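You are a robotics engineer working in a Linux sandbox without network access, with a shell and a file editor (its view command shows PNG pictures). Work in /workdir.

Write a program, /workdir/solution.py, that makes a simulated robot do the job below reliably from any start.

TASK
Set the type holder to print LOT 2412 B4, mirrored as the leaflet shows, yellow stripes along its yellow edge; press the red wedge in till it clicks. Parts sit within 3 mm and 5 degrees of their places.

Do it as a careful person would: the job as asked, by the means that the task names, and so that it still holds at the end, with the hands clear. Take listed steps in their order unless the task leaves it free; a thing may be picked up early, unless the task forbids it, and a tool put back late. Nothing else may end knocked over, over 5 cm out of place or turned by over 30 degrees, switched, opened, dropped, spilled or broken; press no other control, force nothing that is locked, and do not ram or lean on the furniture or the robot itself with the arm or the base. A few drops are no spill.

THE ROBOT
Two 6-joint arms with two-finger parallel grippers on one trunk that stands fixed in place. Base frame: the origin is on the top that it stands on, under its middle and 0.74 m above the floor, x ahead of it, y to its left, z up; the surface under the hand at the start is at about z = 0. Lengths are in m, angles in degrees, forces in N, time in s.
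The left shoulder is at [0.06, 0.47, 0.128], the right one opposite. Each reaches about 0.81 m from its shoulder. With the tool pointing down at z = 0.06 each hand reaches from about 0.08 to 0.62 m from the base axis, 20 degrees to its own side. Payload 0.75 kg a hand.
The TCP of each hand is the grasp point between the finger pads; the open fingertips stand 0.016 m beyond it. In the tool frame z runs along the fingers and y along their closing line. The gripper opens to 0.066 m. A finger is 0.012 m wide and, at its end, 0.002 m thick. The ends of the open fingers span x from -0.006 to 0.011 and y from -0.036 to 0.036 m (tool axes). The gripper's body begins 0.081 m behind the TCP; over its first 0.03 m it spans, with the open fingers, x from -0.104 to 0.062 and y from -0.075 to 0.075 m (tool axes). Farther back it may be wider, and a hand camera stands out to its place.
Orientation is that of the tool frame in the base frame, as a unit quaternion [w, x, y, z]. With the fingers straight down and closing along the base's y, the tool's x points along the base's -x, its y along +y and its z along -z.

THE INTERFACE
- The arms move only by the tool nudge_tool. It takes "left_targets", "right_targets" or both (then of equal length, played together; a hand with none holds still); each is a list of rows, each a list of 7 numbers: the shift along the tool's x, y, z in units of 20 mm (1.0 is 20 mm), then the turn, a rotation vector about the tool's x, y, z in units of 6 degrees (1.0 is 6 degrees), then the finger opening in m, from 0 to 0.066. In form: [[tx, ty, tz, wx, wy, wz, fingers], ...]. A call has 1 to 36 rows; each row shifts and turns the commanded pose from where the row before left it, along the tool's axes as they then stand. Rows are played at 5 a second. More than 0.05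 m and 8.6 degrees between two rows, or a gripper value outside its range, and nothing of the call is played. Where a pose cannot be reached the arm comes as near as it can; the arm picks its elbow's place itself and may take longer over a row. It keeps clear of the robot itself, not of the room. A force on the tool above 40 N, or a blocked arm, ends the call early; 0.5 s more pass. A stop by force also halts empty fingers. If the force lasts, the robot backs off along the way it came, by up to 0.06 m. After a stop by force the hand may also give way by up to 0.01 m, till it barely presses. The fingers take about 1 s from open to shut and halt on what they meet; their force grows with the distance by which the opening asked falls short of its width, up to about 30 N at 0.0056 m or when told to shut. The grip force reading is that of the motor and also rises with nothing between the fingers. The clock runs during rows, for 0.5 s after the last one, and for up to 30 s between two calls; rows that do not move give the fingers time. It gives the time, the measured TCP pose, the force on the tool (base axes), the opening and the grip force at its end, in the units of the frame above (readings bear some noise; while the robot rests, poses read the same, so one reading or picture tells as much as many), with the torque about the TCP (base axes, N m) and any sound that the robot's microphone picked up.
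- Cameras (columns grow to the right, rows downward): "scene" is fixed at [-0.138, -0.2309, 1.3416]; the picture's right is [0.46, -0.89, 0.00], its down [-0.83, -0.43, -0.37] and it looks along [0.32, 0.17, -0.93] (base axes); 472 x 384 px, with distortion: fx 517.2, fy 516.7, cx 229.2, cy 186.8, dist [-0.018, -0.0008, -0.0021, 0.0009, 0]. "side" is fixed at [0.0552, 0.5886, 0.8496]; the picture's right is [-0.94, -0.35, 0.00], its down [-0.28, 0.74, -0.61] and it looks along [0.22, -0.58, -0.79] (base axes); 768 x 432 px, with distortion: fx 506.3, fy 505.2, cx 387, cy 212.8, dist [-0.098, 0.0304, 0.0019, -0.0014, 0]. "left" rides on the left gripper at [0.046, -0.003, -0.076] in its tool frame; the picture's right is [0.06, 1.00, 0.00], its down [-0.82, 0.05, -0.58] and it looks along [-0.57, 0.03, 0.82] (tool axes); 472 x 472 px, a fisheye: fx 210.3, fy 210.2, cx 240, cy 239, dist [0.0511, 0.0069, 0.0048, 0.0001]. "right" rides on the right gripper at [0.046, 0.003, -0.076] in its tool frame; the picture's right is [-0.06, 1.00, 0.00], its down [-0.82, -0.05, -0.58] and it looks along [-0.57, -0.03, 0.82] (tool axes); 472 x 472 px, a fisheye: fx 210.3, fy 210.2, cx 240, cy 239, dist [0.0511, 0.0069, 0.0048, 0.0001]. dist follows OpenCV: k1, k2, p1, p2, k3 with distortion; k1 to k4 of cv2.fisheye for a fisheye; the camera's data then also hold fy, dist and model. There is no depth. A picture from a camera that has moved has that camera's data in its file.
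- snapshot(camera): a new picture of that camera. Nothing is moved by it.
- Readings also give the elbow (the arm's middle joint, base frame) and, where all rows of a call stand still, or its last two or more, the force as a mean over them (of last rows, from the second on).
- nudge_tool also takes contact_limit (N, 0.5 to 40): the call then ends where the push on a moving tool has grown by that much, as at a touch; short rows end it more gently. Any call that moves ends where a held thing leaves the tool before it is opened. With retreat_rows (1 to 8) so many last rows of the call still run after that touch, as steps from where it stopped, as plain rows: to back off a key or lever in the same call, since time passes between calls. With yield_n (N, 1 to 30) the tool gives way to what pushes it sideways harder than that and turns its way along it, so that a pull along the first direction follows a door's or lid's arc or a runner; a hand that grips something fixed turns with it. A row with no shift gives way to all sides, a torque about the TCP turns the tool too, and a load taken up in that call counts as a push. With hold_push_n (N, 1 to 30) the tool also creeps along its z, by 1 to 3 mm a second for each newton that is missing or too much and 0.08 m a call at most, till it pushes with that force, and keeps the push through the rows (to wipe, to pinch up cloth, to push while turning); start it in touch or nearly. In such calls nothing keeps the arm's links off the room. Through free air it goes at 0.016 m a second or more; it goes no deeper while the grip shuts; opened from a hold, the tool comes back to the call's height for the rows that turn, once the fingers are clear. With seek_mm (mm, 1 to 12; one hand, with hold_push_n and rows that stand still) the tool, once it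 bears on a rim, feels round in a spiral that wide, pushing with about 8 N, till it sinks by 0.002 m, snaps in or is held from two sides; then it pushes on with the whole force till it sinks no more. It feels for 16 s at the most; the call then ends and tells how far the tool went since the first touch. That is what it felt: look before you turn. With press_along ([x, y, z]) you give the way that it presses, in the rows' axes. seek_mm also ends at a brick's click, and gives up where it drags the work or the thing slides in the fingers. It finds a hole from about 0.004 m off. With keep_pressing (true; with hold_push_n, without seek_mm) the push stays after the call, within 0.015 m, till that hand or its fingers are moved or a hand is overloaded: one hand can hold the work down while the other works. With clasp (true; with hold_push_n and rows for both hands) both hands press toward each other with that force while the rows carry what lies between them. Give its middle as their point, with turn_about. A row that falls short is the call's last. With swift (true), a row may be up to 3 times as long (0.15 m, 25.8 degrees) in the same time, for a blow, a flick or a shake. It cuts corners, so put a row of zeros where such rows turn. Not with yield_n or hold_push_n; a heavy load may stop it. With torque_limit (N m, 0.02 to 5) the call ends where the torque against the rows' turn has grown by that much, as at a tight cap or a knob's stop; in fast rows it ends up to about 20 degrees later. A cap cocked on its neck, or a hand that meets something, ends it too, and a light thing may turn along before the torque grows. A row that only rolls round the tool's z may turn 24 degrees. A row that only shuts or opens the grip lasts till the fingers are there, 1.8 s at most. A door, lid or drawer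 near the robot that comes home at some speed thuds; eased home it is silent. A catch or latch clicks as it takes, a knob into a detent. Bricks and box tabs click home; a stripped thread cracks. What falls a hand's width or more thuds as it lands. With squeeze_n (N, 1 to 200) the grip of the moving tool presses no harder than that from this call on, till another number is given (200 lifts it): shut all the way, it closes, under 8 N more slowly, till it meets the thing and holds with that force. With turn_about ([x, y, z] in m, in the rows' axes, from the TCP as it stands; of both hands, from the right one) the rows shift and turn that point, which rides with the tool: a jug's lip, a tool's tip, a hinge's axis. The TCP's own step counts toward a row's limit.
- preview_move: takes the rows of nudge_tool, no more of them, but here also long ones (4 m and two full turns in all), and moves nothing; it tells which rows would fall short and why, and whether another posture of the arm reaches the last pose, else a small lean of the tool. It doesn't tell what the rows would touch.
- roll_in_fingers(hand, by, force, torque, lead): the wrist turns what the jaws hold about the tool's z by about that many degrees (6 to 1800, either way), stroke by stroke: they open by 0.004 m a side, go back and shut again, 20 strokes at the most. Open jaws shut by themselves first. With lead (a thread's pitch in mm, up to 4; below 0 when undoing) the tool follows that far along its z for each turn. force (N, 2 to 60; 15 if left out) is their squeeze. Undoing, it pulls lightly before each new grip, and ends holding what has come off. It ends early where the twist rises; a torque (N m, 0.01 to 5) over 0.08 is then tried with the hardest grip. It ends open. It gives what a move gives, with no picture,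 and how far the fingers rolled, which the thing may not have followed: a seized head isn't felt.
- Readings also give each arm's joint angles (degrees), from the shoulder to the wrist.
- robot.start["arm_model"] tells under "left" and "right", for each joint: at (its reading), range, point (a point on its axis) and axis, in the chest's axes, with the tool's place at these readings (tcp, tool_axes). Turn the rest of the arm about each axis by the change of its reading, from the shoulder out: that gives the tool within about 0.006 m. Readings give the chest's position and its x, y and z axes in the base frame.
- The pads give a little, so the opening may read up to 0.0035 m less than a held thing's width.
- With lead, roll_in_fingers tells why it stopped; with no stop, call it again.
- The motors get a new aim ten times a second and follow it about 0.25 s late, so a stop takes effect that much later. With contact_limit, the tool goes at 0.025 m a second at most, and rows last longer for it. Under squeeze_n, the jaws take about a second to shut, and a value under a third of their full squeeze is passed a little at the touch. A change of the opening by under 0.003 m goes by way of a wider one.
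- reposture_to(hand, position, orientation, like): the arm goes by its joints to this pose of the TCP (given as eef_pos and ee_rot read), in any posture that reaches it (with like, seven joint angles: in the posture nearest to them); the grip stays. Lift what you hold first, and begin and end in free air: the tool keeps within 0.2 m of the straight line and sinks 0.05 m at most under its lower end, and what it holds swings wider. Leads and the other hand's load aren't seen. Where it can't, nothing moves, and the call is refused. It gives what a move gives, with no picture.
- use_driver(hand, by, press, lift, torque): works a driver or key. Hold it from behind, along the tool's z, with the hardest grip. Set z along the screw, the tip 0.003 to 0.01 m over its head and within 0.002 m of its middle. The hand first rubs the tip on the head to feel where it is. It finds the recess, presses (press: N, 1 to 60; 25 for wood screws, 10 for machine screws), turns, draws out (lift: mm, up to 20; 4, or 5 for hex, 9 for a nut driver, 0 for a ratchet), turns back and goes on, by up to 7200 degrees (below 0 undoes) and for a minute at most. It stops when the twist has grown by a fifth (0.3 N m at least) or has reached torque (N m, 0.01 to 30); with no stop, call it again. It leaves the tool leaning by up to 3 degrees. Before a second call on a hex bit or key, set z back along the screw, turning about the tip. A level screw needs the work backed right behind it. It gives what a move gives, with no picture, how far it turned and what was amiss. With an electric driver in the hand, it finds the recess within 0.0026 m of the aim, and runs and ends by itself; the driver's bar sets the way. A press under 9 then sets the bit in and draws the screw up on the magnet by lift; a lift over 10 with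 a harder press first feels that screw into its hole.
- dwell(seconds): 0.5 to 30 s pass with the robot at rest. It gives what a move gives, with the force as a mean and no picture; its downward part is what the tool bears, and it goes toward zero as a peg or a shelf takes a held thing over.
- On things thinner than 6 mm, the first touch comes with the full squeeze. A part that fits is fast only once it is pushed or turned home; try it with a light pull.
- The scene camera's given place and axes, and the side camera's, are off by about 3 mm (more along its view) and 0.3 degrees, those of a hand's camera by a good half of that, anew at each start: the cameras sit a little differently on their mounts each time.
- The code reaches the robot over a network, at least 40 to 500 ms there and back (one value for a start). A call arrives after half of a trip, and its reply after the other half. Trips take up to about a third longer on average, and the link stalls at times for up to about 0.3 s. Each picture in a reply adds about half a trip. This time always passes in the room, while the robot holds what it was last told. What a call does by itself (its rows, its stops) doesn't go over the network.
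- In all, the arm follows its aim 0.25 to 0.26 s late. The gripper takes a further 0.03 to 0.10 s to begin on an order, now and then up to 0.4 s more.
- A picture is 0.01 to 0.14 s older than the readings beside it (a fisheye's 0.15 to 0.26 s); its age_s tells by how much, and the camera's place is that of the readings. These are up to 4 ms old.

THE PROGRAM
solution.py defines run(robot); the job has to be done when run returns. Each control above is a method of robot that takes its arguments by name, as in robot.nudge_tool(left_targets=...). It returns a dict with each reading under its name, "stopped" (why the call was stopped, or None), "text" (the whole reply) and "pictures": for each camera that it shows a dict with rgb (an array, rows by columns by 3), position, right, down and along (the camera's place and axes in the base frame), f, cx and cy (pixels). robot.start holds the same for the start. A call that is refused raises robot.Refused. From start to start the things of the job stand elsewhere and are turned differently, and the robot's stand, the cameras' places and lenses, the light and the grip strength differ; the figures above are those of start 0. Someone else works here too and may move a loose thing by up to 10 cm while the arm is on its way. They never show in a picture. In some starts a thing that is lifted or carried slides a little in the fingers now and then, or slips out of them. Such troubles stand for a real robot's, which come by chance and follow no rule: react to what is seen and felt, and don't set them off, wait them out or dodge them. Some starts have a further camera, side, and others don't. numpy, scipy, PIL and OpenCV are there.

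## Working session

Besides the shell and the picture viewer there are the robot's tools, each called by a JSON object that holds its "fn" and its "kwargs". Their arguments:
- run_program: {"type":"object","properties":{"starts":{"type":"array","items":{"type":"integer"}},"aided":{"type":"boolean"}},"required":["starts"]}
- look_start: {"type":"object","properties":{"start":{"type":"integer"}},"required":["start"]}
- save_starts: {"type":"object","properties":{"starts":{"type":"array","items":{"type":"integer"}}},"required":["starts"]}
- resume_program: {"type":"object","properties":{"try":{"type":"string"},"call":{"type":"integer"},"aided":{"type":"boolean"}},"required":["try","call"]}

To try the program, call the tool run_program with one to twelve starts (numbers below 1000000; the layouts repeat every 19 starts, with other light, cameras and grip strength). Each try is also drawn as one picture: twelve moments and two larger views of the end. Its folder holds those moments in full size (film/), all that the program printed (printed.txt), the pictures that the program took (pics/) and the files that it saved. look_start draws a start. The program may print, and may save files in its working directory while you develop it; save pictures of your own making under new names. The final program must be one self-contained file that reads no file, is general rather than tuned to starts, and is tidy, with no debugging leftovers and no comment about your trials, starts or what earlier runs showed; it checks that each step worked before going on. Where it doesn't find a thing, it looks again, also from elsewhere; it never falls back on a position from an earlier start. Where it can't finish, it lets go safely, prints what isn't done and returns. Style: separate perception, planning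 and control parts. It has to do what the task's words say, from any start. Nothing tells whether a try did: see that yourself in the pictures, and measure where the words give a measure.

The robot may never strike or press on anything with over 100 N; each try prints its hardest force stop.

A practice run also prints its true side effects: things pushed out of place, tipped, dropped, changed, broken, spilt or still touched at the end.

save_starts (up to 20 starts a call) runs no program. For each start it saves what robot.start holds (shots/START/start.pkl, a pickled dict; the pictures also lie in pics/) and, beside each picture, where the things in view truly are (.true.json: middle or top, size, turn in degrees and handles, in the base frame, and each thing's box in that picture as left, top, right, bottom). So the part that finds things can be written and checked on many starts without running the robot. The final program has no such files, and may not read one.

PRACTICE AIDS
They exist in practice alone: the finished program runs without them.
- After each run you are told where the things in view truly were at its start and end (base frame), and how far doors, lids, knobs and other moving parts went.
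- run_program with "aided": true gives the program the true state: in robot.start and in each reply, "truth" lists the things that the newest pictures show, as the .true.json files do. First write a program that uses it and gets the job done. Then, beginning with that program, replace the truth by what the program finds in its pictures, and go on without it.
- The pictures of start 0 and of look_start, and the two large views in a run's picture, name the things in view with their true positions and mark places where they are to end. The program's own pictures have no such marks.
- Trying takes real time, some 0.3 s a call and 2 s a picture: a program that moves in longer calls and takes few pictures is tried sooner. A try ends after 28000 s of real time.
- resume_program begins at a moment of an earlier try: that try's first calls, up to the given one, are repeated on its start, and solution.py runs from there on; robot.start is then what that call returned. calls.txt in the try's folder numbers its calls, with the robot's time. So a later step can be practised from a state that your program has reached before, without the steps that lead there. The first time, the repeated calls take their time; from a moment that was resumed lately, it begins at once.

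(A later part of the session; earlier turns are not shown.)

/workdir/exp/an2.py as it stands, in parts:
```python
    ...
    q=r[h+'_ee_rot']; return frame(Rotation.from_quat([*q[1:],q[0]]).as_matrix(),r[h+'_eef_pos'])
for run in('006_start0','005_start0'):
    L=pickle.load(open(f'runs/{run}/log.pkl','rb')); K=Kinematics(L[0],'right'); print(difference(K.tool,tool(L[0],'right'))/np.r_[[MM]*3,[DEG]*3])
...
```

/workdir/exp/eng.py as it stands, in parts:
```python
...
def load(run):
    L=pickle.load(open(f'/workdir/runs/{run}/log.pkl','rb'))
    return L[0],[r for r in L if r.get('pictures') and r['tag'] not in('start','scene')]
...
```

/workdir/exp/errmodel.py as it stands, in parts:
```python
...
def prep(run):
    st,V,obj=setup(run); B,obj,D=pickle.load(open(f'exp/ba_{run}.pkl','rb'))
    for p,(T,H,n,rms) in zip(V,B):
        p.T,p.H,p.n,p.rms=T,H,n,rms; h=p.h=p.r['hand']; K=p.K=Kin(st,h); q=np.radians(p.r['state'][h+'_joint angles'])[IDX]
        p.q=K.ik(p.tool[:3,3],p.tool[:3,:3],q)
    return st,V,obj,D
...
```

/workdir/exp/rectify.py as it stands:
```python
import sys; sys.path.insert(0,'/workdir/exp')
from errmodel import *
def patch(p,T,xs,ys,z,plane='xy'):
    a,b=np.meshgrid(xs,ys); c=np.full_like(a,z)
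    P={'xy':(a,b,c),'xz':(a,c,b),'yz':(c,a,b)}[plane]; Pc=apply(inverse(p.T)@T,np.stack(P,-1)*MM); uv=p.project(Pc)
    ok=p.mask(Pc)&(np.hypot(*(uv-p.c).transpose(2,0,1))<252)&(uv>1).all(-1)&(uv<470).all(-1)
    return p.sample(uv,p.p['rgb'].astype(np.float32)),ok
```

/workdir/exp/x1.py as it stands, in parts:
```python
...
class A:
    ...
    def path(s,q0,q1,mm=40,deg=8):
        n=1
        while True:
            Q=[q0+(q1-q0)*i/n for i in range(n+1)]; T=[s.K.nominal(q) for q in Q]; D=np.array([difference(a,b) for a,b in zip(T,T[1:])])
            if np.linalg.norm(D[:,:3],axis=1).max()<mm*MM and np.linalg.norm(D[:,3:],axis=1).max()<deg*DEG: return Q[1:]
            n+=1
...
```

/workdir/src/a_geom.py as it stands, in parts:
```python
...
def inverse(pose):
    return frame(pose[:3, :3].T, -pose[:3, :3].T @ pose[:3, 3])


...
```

View /workdir/v/a.png

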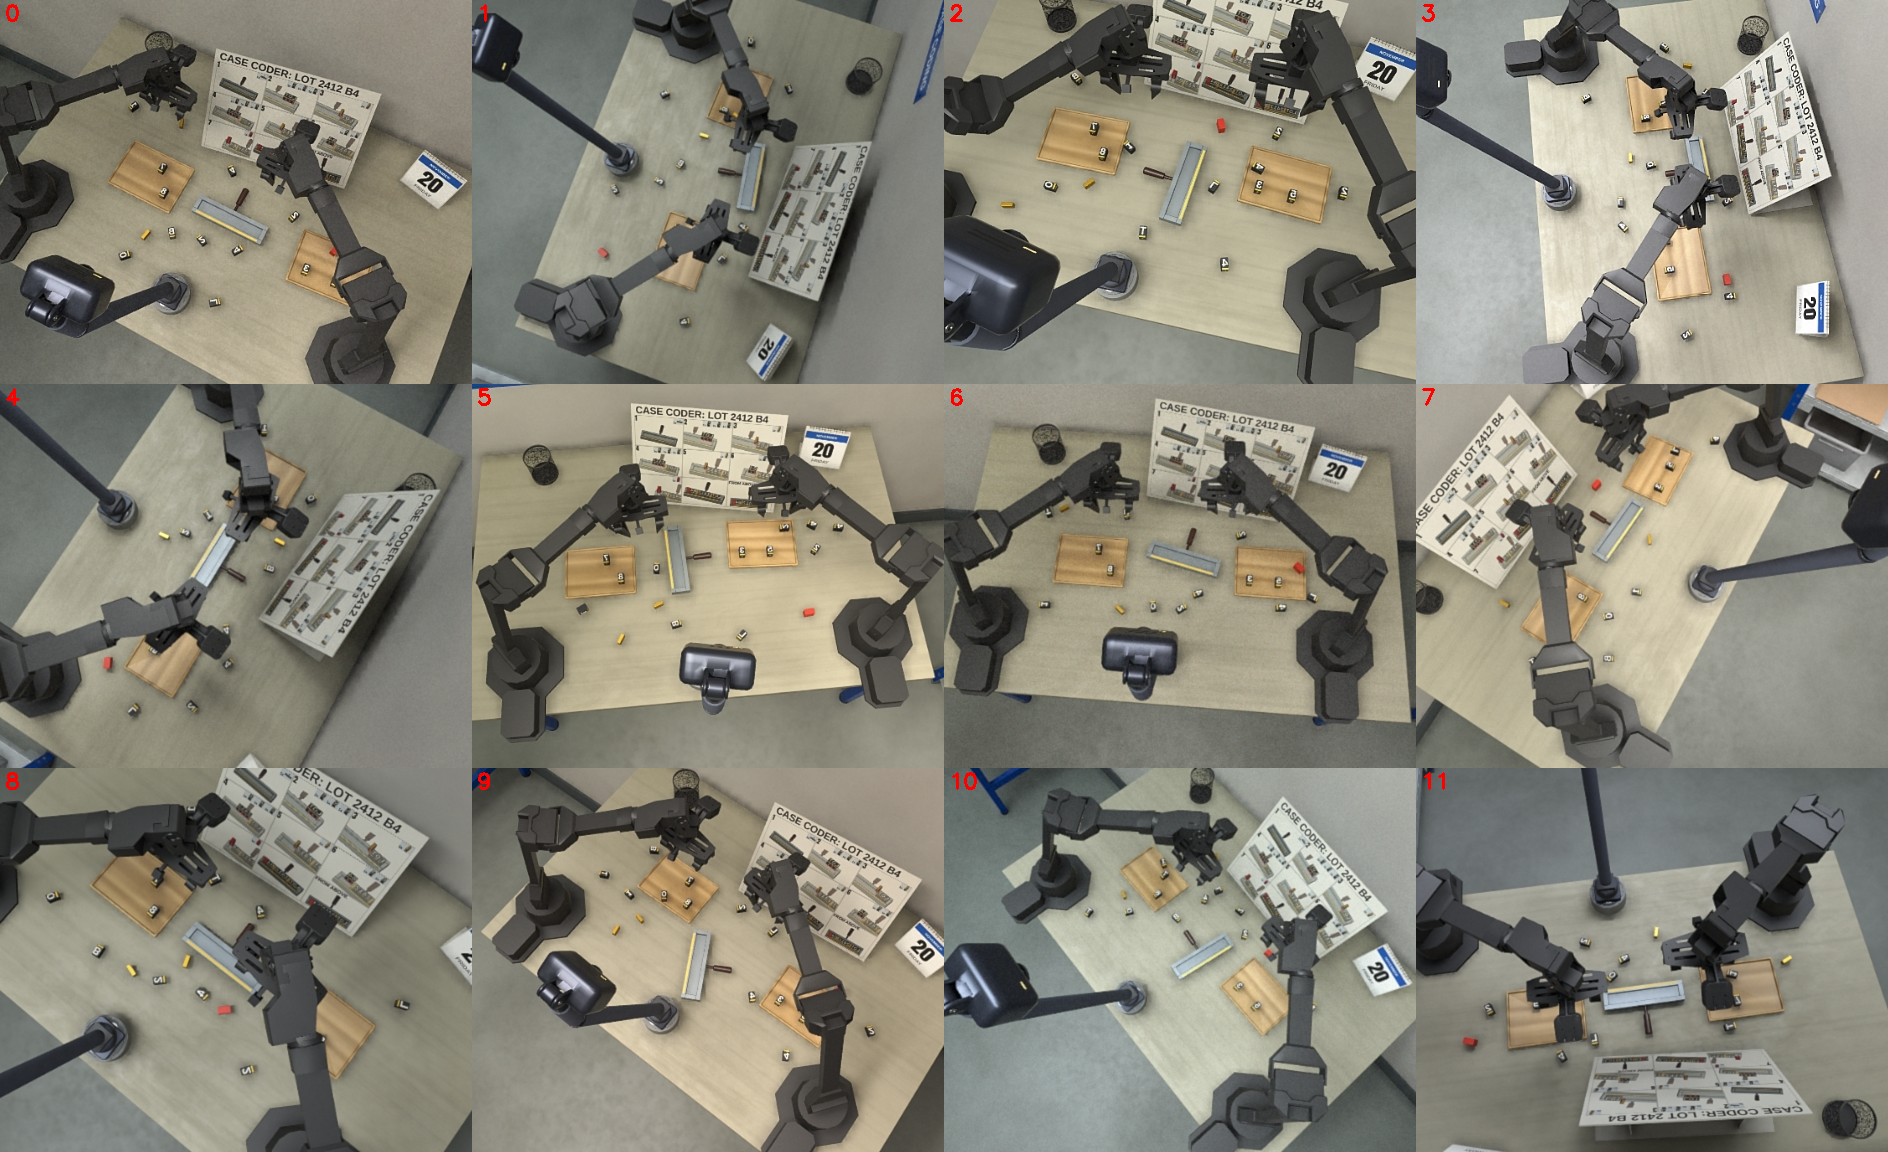

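View /workdir/v/b.png

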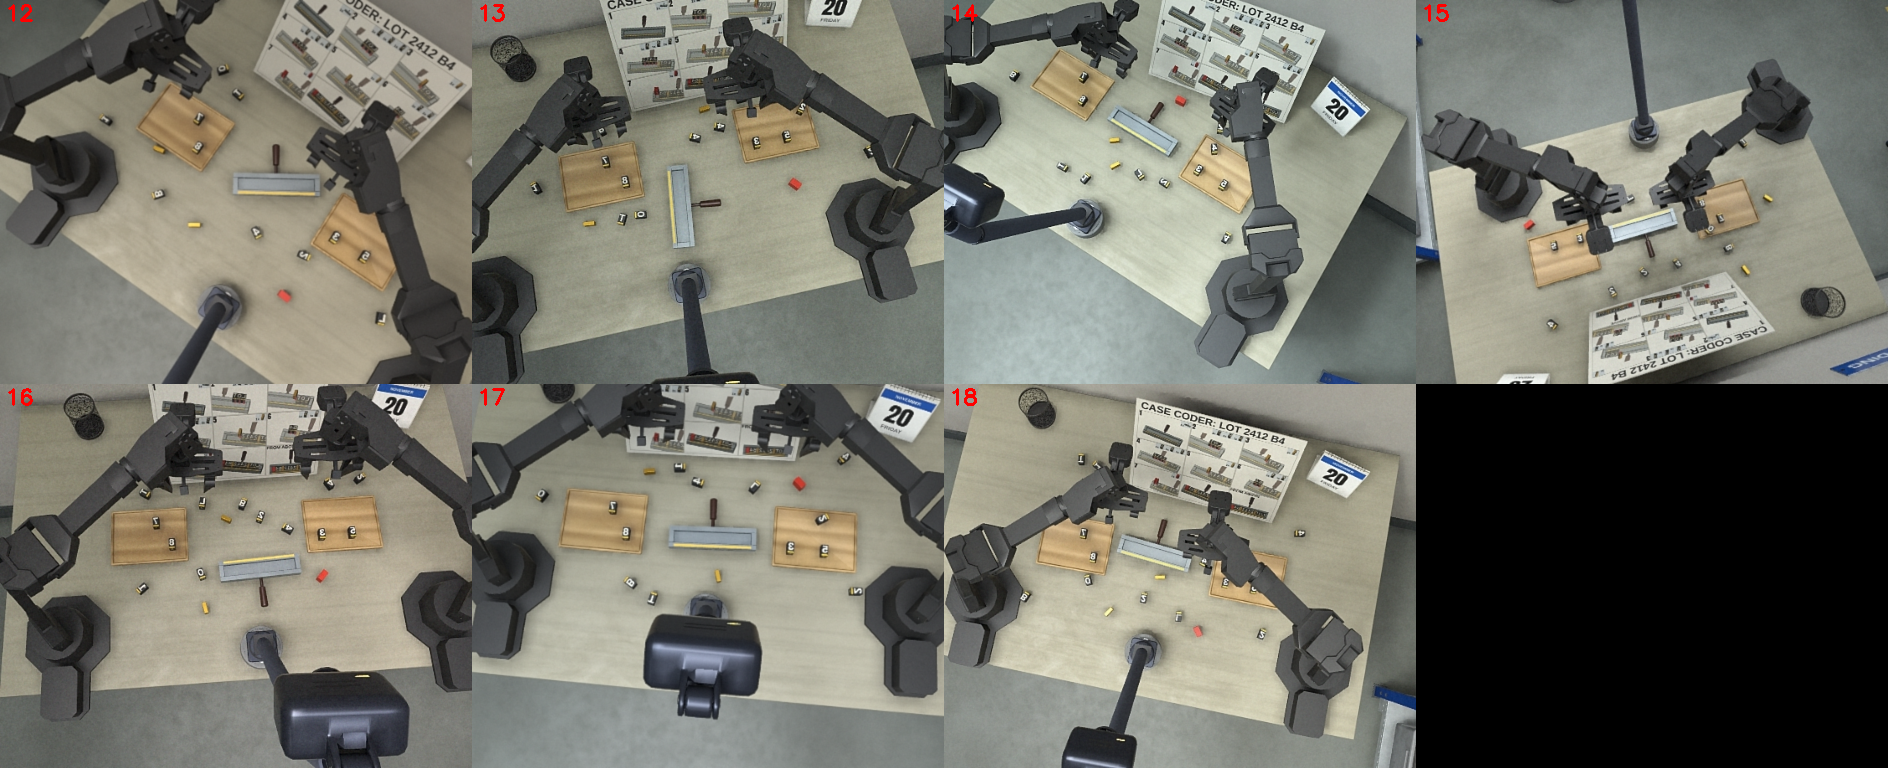

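```bash
cd /workdir; cat > exp/lst.py <<'E'
import pickle,cv2,numpy as np
T=[]
for run in('006_start0','007_start0','008_start0'):
    L=pickle.load(open(f'runs/{run}/log.pkl','rb')); S=[r for r in L if r.get('pictures') and 'state' in r]
    print(run,[(i,r['tag'],round(r['state'][r['hand']+'_width']*1000)) for i,r in enumerate(S)])
    T.append(S)
import sys
sel=[(0,int(a)) for a in sys.argv[1].split(',')]+[(2,int(a)) for a in sys.argv[2].split(',')]
t=[cv2.resize(T[a][b]['pictures'][T[a][b]['hand']]['rgb'][:300,70:410,::-1],None,fx=1.8,fy=1.8,interpolation=cv2.INTER_CUBIC) for a,b in sel]
cv2.imwrite('v/a.png',np.vstack([np.hstack(t[i:i+3]) for i in range(0,len(t),3)]))
E
python3 exp/lst.py 2,3,4 2,3,6
```

```text
006_start0 [(0, 'look', 66), (1, 'above', 50), (2, 'down', 50), (3, 'gripped', 27), (4, 'lifted', 27), (5, 'over', 27), (6, 'rim', 27), (7, 'in', 27), (8, 'in2', 27), (9, 'slide', 27), (10, 'slide', 27), (11, 'slide', 27), (12, 'slide', 27), (13, 'open', 40), (14, 'up', 40), (15, 'via', 40), (16, 'above', 50), (17, 'down', 50), (18, 'gripped', 0), (19, 'lifted', 0)]
007_start0 [(0, 'look', 42), (1, 'above', 42), (2, 'down', 42), (3, 'gripped', 27), (4, 'lifted', 27), (5, 'over', 27), (6, 'rim', 27), (7, 'in', 27), (8, 'press', 27), (9, 'press', 27), (10, 'press', 27), (11, 'press', 27), (12, 'press', 27), (13, 'pull', 27), (14, 'pull', 27), (15, 'pull', 27)]
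008_start0 [(0, 'look', 42), (1, 'gripped', 27), (2, 'over', 27), (3, 'rim', 27), (4, 'touch', 27), (5, 'slid', 27), (6, 'in', 27), (7, 'press', 27), (8, 'press', 27), (9, 'press', 27), (10, 'eased', 27)]
```

View /workdir/v/a.png

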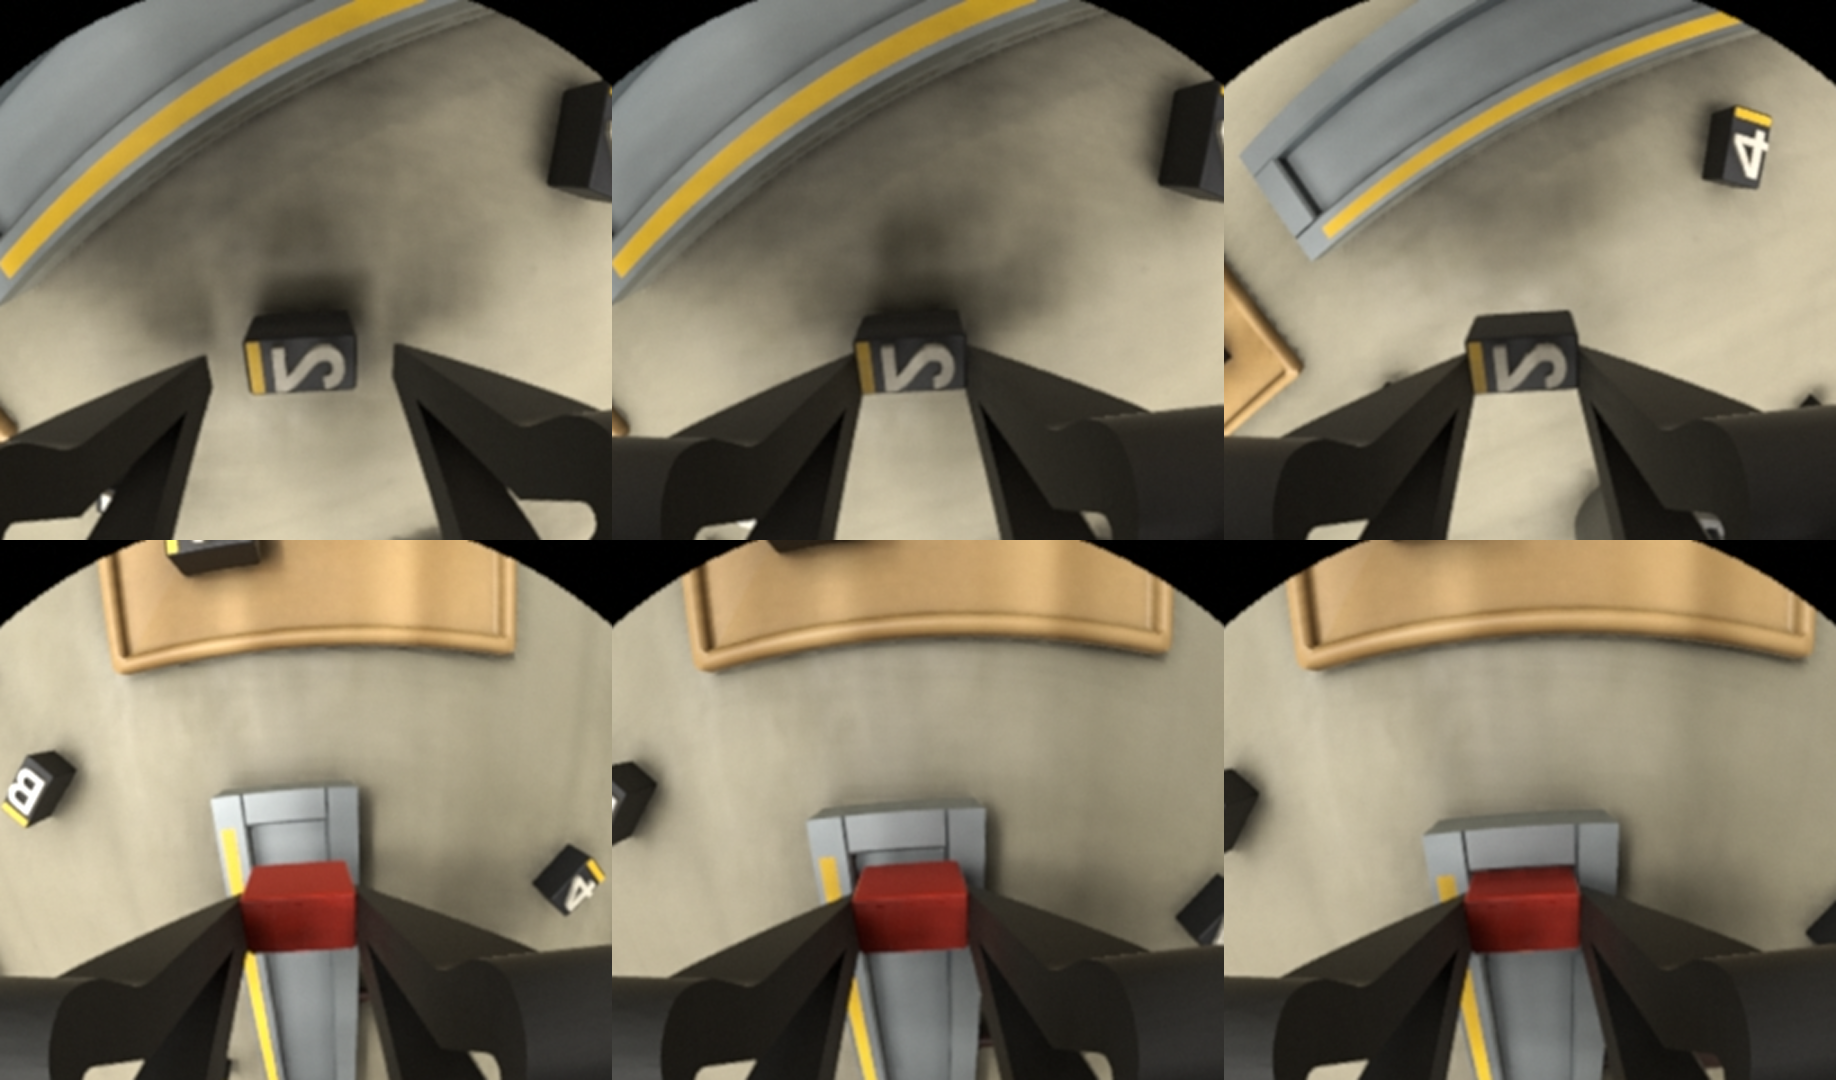

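```bash
cd /workdir; cat > exp/glyphs.py <<'E'
import sys; sys.path.insert(0,'/workdir/exp')
from rectify import *
st,V,obj,D=prep('005_start0')
print(D)
xs=np.arange(-10,10.01,.25); ys=np.arange(16,-16.01,-.25)
rows=[]; G={}
for zz in(20.5,22):
  tiles=[]
  for (name,c),(k,T) in obj.items():
    if k!='t': continue
    acc=0;W=0;n=0
    for p in V:
        if p.n<3 or p.rms>0.5: continue
        e=(inverse(T)@p.T)[:3,3]; d=np.linalg.norm(e-[0,0,.02]); 
        if d>0.33 or (e[2]-.02)/d<0.75: continue
        im,ok=patch(p,T,xs,ys,zz)
        if not ok.all(): continue
        w=1/d**4; L=im@LUM; lo,hi=np.percentile(L[20:100,12:68],[10,92]); acc=acc+w*(im-lo)/(hi-lo); W+=w; n+=1
    if n: im=acc/W; G[(name,c,zz)]=im; t=cv2.resize(np.clip(im*200+30,0,255).astype(np.uint8)[...,::-1],None,fx=1.7,fy=1.7).copy(); cv2.putText(t,f'{name[7:12]}{n}',(2,12),0,.45,(255,0,255)); tiles.append(t)
  rows.append(np.hstack(tiles))
cv2.imwrite('v/a.png',np.vstack(rows)); pickle.dump(G,open('exp/glyph_means.pkl','wb'))
E
python3 exp/glyphs.py; fc-list 2>/dev/null | head; find / -name "*.ttf" 2>/dev/null | head
```

```text
{'tw': np.float64(7.5545203268995325), 'tl': np.float64(13.633530898176064), 'th': np.float64(19.98779505835491), 'sw': np.float64(7.245159589979809), 's0': np.float64(-13.13342813300639), 's1': np.float64(-9.06332364084931), 'sz': np.float64(19.18448863299309), 'bw': np.float64(4.318254521974536), 'bl': np.float64(12.814598150613554), 'bh': np.float64(17.067329217861257), 'ww': np.float64(7.3707900405413245), 'wl': np.float64(13.425342372668705), 'wh': np.float64(23.720395195035447), 'hl': np.float64(102.66832723915617), 'hw': np.float64(26.17244129384121), 'hh': np.float64(21.48616054852447), 'yl': np.float64(90.92059297688182), 'y0': np.float64(-23.94846886594612), 'y1':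 np.float64(-18.841197806911346), 'yz': np.float64(21.334526556610786), 'il': 92, 'iw': 15, 'fz': 6}
```

View /workdir/v/a.png

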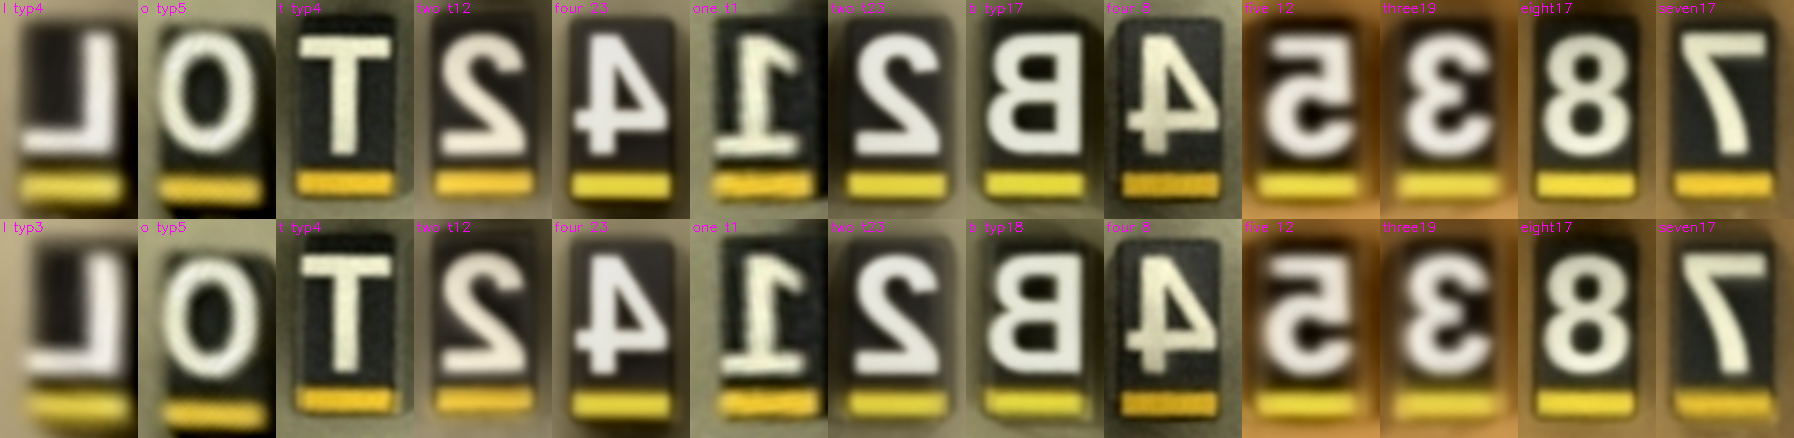

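```bash
cd /workdir; cat > exp/mkglyph.py <<'E'
import pickle,cv2,numpy as np
G=pickle.load(open('exp/glyph_means.pkl','rb')); LUM=np.array([.3,.5,.2])
names={'letter l':'L','letter o':'O','letter t':'T','letter b':'B','figure one':'1','figure two':'2','figure four':'4','figure three':'3','figure five':'5','figure seven':'7','figure eight':'8'}
out={}
for (n,c,z),im in G.items():
    if z!=20.5: continue
    g=names[n[:-5]]; L=im@LUM; Y=im@np.array([.5,.5,-1]); 
    # centre by stripe
    s=np.clip(Y[98:122]-np.percentile(Y[98:122],90)*.6,0,None); ys,xs=np.nonzero(s); cx=xs.mean(); cy=ys.mean()+98
    cy0=(16+11.1)/.25; L=cv2.warpAffine(L,np.float32([[1,0,40-cx],[0,1,cy0-cy]]),L.shape[::-1],borderMode=cv2.BORDER_REPLICATE)
    sub=L[20:92,12:68]; B=(sub>(.55 if g in'LO35' else .5)).astype(np.float32); ys,xs=np.nonzero(B); print(g,round(cx-40,1),round(cy-cy0,1),xs.min(),xs.max(),ys.min(),ys.max())
    out[g]=cv2.resize(B,(14,18),interpolation=cv2.INTER_AREA)[:,::-1]
for grp in('LOTB124','3578'):
    for r in range(18): print(' '.join(''.join('.+#'[int(round(v*2))] for v in out[g][r]) for g in grp))
    print()
E
python3 exp/mkglyph.py; python3 -c "
import pickle
s=pickle.load(open('/workdir/shots/0/start.pkl','rb'))
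for k,p in s['pictures'].items(): print(k,{a:b for a,b in p.items() if a!='rgb'})
print([k for k in s])"
```

```text
L 0.7 1.7 0 54 0 67
O 1.4 3.0 0 53 0 65
T 0.7 -1.0 1 54 2 71
2 0.2 -0.6 4 52 1 71
4 0.4 0.5 1 54 0 69
1 2.2 0.1 0 48 1 71
2 -0.3 0.1 5 53 0 70
B -0.1 -0.6 1 54 1 70
4 -0.8 -0.1 3 55 0 68
5 1.6 3.1 1 50 0 67
3 3.3 2.7 0 48 0 67
8 -0.4 0.6 4 53 1 70
7 -0.3 0.5 4 51 0 69
.###+......... ...########+.. ........++.... +#######++.... ......+##+.... ...++####+.... .......+##+...
+####......... ..##########+. +############+ ###########+.. ....+#####.... ..+########... ......#####...
+####......... .+####+++####+ +############# ############+. ...#######.... .+##########.. .....+#####...
+####......... .####.....#### +############+ ####+...+###+. ..+#######.... .####+.+####.. .....######...
+####......... .###+.....+### .....####..... ####.....####. ..###+####.... .####...+###+. ....#######...
#####......... +###.......### .....####..... ####.....####. ......####.... .+++....+###+. ...+###+###...
#####......... +###.......### .....####..... ####.....###+. ......####.... ........####.. ...###.+###...
#####......... +###.......### .....####..... ############.. ......####.... .......+####.. ..###+.+###...
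#####......... +###.......### .....####..... ###########+.. ......####.... ......+####... .+###..+###...
#####......... +###.......### .....####..... ############+. ......####.... .....#####+... .###+..+###...
+####......... +###......+### .....####..... ####.....+###. ......####.... ....#####+.... +##+...+###...
+####......... .###+.....#### .....+###..... ####......###+ ......####.... ...#####...... ############+.
+####......... .####+...+###+ .....+###..... ####......#### ......####.... ..#####....... #############.
+####++...++++ ..##########+. .....+###..... ####......#### ......####.... .+####........ #############.
+############# ..+#########.. .....####..... ####+++++####+ .....+####+... .#####++++#+.. .......+###...
+############# ...+######+... .....+###..... #############. ..############ +############. ........###...
.############+ .....++++..... .....+###..... ###########+.. ..############ +############. ........##+...
.............. .............. .....+##+..... +#######++.... ..+########### .+#########+.. ..............

....+######+.. ..##########+. .############. ....+###++....
...#########+. ..##########+. .############. ..+########...
..+##########. ..#####+++++.. .############. .+##########..
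..####...####+ .+###+........ ........+###+. .####...+###..
...++....+###+ .+###+........ ........####.. .####....###+.
.........####+ .+####++++.... .......+###+.. .####...+###+.
.......+#####. .+#########+.. .......####... .+###+..####..
......######.. .+##########+. ......+###.... ..#########+..
......######.. .+####++#####. ......####.... ..+########...
......+######. ..+++....####+ .....+###..... ..##########..
.........####+ .........+#### .....####..... .####...+###+.
...+......#### .........+#### ....+###+..... .###+....####.
..###+...+#### .+##+....####+ ....####...... +###+....####.
..####+.+####+ .#####+.+####. ....####...... .####....####.
..###########+ .+##########+. ...+####...... .####+.+####+.
...#########+. ..+########+.. ...+###+...... .+##########..
....+######... ....+#####.... ...+###+...... ..+########+..
.............. .............. ....+++....... ....++##++....

scene {'position': array([-0.138 , -0.2309,  1.3416]), 'right': array([ 0.4617, -0.8871,  0.    ]), 'down': array([-0.8255, -0.4296, -0.3659]), 'along': array([ 0.3246,  0.1689, -0.9306]), 'f': 517.2, 'cx': 229.2, 'cy': 186.8, 'fy': 516.7, 'dist': array([-0.018 , -0.0008, -0.0021,  0.0009,  0.    ]), 'model': 'radial', 'age_s': 0.1}
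right {'position': array([ 0.276 , -0.1421,  0.2908]), 'right': array([ 0.0563,  0.9984, -0.0121]), 'down': array([ 0.8211, -0.0395,  0.5695]), 'along': array([ 0.568, -0.042, -0.822]), 'f': 210.3, 'cx': 240.0, 'cy': 239.0, 'fy': 210.2, 'dist': array([0.0511, 0.0069, 0.0048, 0.0001]), 'model': 'fisheye', 'age_s': 0.181}
left {'position': array([0.3235, 0.1919, 0.2917]), 'right': array([-0.0609,  0.9981,  0.0071]), 'down': array([0.8209, 0.046 , 0.5692]), 'along': array([ 0.5678,  0.0405, -0.8222]), 'f': 210.3, 'cx': 240.0, 'cy': 239.0, 'fy': 210.2, 'dist': array([0.0511, 0.0069, 0.0048, 0.0001]), 'model': 'fisheye', 'age_s': 0.225}
side {'position': array([0.0552, 0.5886, 0.8496]), 'right': array([-0.9359, -0.3522,  0.    ]), 'down': array([-0.2778,  0.7383, -0.6145]), 'along': array([ 0.2164, -0.5752, -0.7889]), 'f': 506.3, 'cx': 387.0, 'cy': 212.8, 'fy': 505.2, 'dist': array([-0.098 ,  0.0304,  0.0019, -0.0014,  0.    ]), 'model': 'radial', 'age_s': 0.098}
['stopped', 'text', 't', 'left_eef_pos', 'left_ee_rot', 'left_ft_force', 'left_ft_torque', 'left_width', 'left_finger_force', 'left_joint angles', 'left_elbow', 'right_eef_pos', 'right_ee_rot', 'right_ft_force', 'right_ft_torque', 'right_width', 'right_finger_force', 'right_joint angles', 'right_elbow', 'chest position', 'chest axes', 'pictures', 'arm_model']
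```

```bash
cd /workdir; cat > exp/mkglyph.py <<'E'
import pickle,cv2,numpy as np
G=pickle.load(open('exp/glyph_means.pkl','rb')); LUM=np.array([.3,.5,.2])
names={'letter l':'L','letter o':'O','letter t':'T','letter b':'B','figure one':'1','figure two':'2','figure four':'4','figure three':'3','figure five':'5','figure seven':'7','figure eight':'8'}
out={}
for (n,c,z),im in G.items():
    if z!=20.5: continue
    g=names[n[:-5]]; L=(im@np.array([0,.3,.7])).astype(np.float32); lo,hi=np.percentile(L[20:96,14:66],[10,92]); L=(L-lo)/(hi-lo)
    M=(L>0.68).astype(np.uint8); M[:12]=0; M[96:]=0; M[:,:9]=0; M[:,73:]=0
    k,lab,st,_=cv2.connectedComponentsWithStats(M); j=1+np.argmax(st[1:,4]); x,y,w,h=st[j,:4]; cx=x+(w-1)/2; cy=y+(h-1)/2
    B=cv2.warpAffine((L>(.58 if g in 'LO35' else .52)).astype(np.float32)*cv2.dilate((lab==j).astype(np.uint8),np.ones((7,7))),np.float32([[1,0,27.5-cx],[0,1,35.5-cy]]),(56,72))
    print(g,(cx-40)/4,16-cy/4,w/4,h/4)
    out[g]=cv2.resize(B,(14,18),interpolation=cv2.INTER_AREA)[:,::-1]
for grp in('LOTB124','3578'):
    for r in range(18): print(' '.join(''.join('.+#'[int(round(v*2))] for v in out[g][r]) for g in grp))
    print()
E
python3 exp/mkglyph.py
```

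```text
L -0.125 2.375 13.0 17.0
O -0.125 2.625 13.5 17.0
T 0.0 2.125 12.75 17.0
2 0.125 2.125 11.5 17.0
4 -0.125 2.375 13.0 17.0
1 -0.625 2.125 11.5 17.0
2 0.25 2.25 11.75 17.25
B -0.125 2.25 13.0 17.25
4 0.0 2.625 12.75 16.5
5 -0.25 2.0 11.75 16.75
3 -0.125 2.125 11.5 17.0
8 0.0 1.875 11.75 17.0
7 -0.125 2.25 11.5 17.25
.+#+.......... .....+##++.... .++++++++++++. +####+++++.... .....+##+..... ....++##++.... ..............
+###+......... ...########... +############+ ###########+.. ...+#####..... ...########... .......####+..
+###+......... ..##########.. +############+ ############+. ..#######..... ..##########.. ......#####+..
+###+......... .+####++####+. .++++####+++.. ####....+###+. .+#######..... .+####++####+. .....+#####+..
+###+......... .###+....+###. .....+###..... ####.....####. .###+####..... .####....####. .....######+..
+###+......... +###......###+ .....####..... ####.....###+. .+...####..... .++++....####. ....#######+..
####+......... +###......+### .....+###..... ####....+###+. .....####..... ........+###+. ...+###.###+..
####+......... ###+......+### .....+###..... ###########+.. .....####..... ........####+. ...###..###+..
####+......... ###+.......### .....+###..... ###########+.. .....####..... .......####+.. ..+##+..###+..
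####+......... ###+.......### .....+###..... ############+. .....####..... ......#####... .+###...###+..
####+......... ###+......+### .....+###..... ####.....+###. .....####..... ....+#####.... .###....###+..
####+......... +##+......+##+ .....+###..... ####......###+ .....####..... ...+####+..... +###...+###+..
####+......... +###......###+ .....+###..... ####......#### .....####..... ..+####+...... +############+
#####......... .###+....+###. .....+###..... ####......###+ .....####..... ..####+....... +############+
+#####+++++#+. .+####++####+. .....+###..... ####+++++####+ ....+####..... .+####+++++++. .++++++#####+.
+############# ..#########+.. .....+###..... ############+. .###########+. .############. ........###...
+############# ...+######+... .....+###..... ###########+.. .############. .############. ........###...
.++++++++++++. .....+#++..... ......+++..... ++++++++++.... .+##########+. .+########+++. ........+#+...

.....++++..... ..+++++++++... .+##########+. ....++##++....
...########... .+##########.. .############. ..+########+..
..##########.. .+#########+.. .############. ..##########..
.+####++####+. .+###+........ ....+++++###+. .+###+..+###+.
.+###...+###+. .####......... ........+###.. .+###....###+.
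.........###+. .####......... ........###+.. .+###....###+.
........####.. .########+.... .......####... ..###+..+###..
......+####+.. .##########... ......+###+... ..+########+..
.....######... .###########.. ......####.... ...########...
.....######+.. .+###+.+####+. .....+###+.... ..##########..
......++####.. .........####. .....####..... .+###...+####.
.........####. .........####. ....+###+..... .###+....+###.
..++.....####. .........####. ....+###...... .###+....+###.
.####....####. .###+...+####. ....####...... .####....####.
.#####++####+. .#####++####+. ....####...... .#####++#####.
..##########.. .+#########+.. ...+####...... ..##########..
...########+.. ..+#######+... ...+###+...... ...########...
....++##++.... ....+++++..... ....+++....... .....++++.....
```

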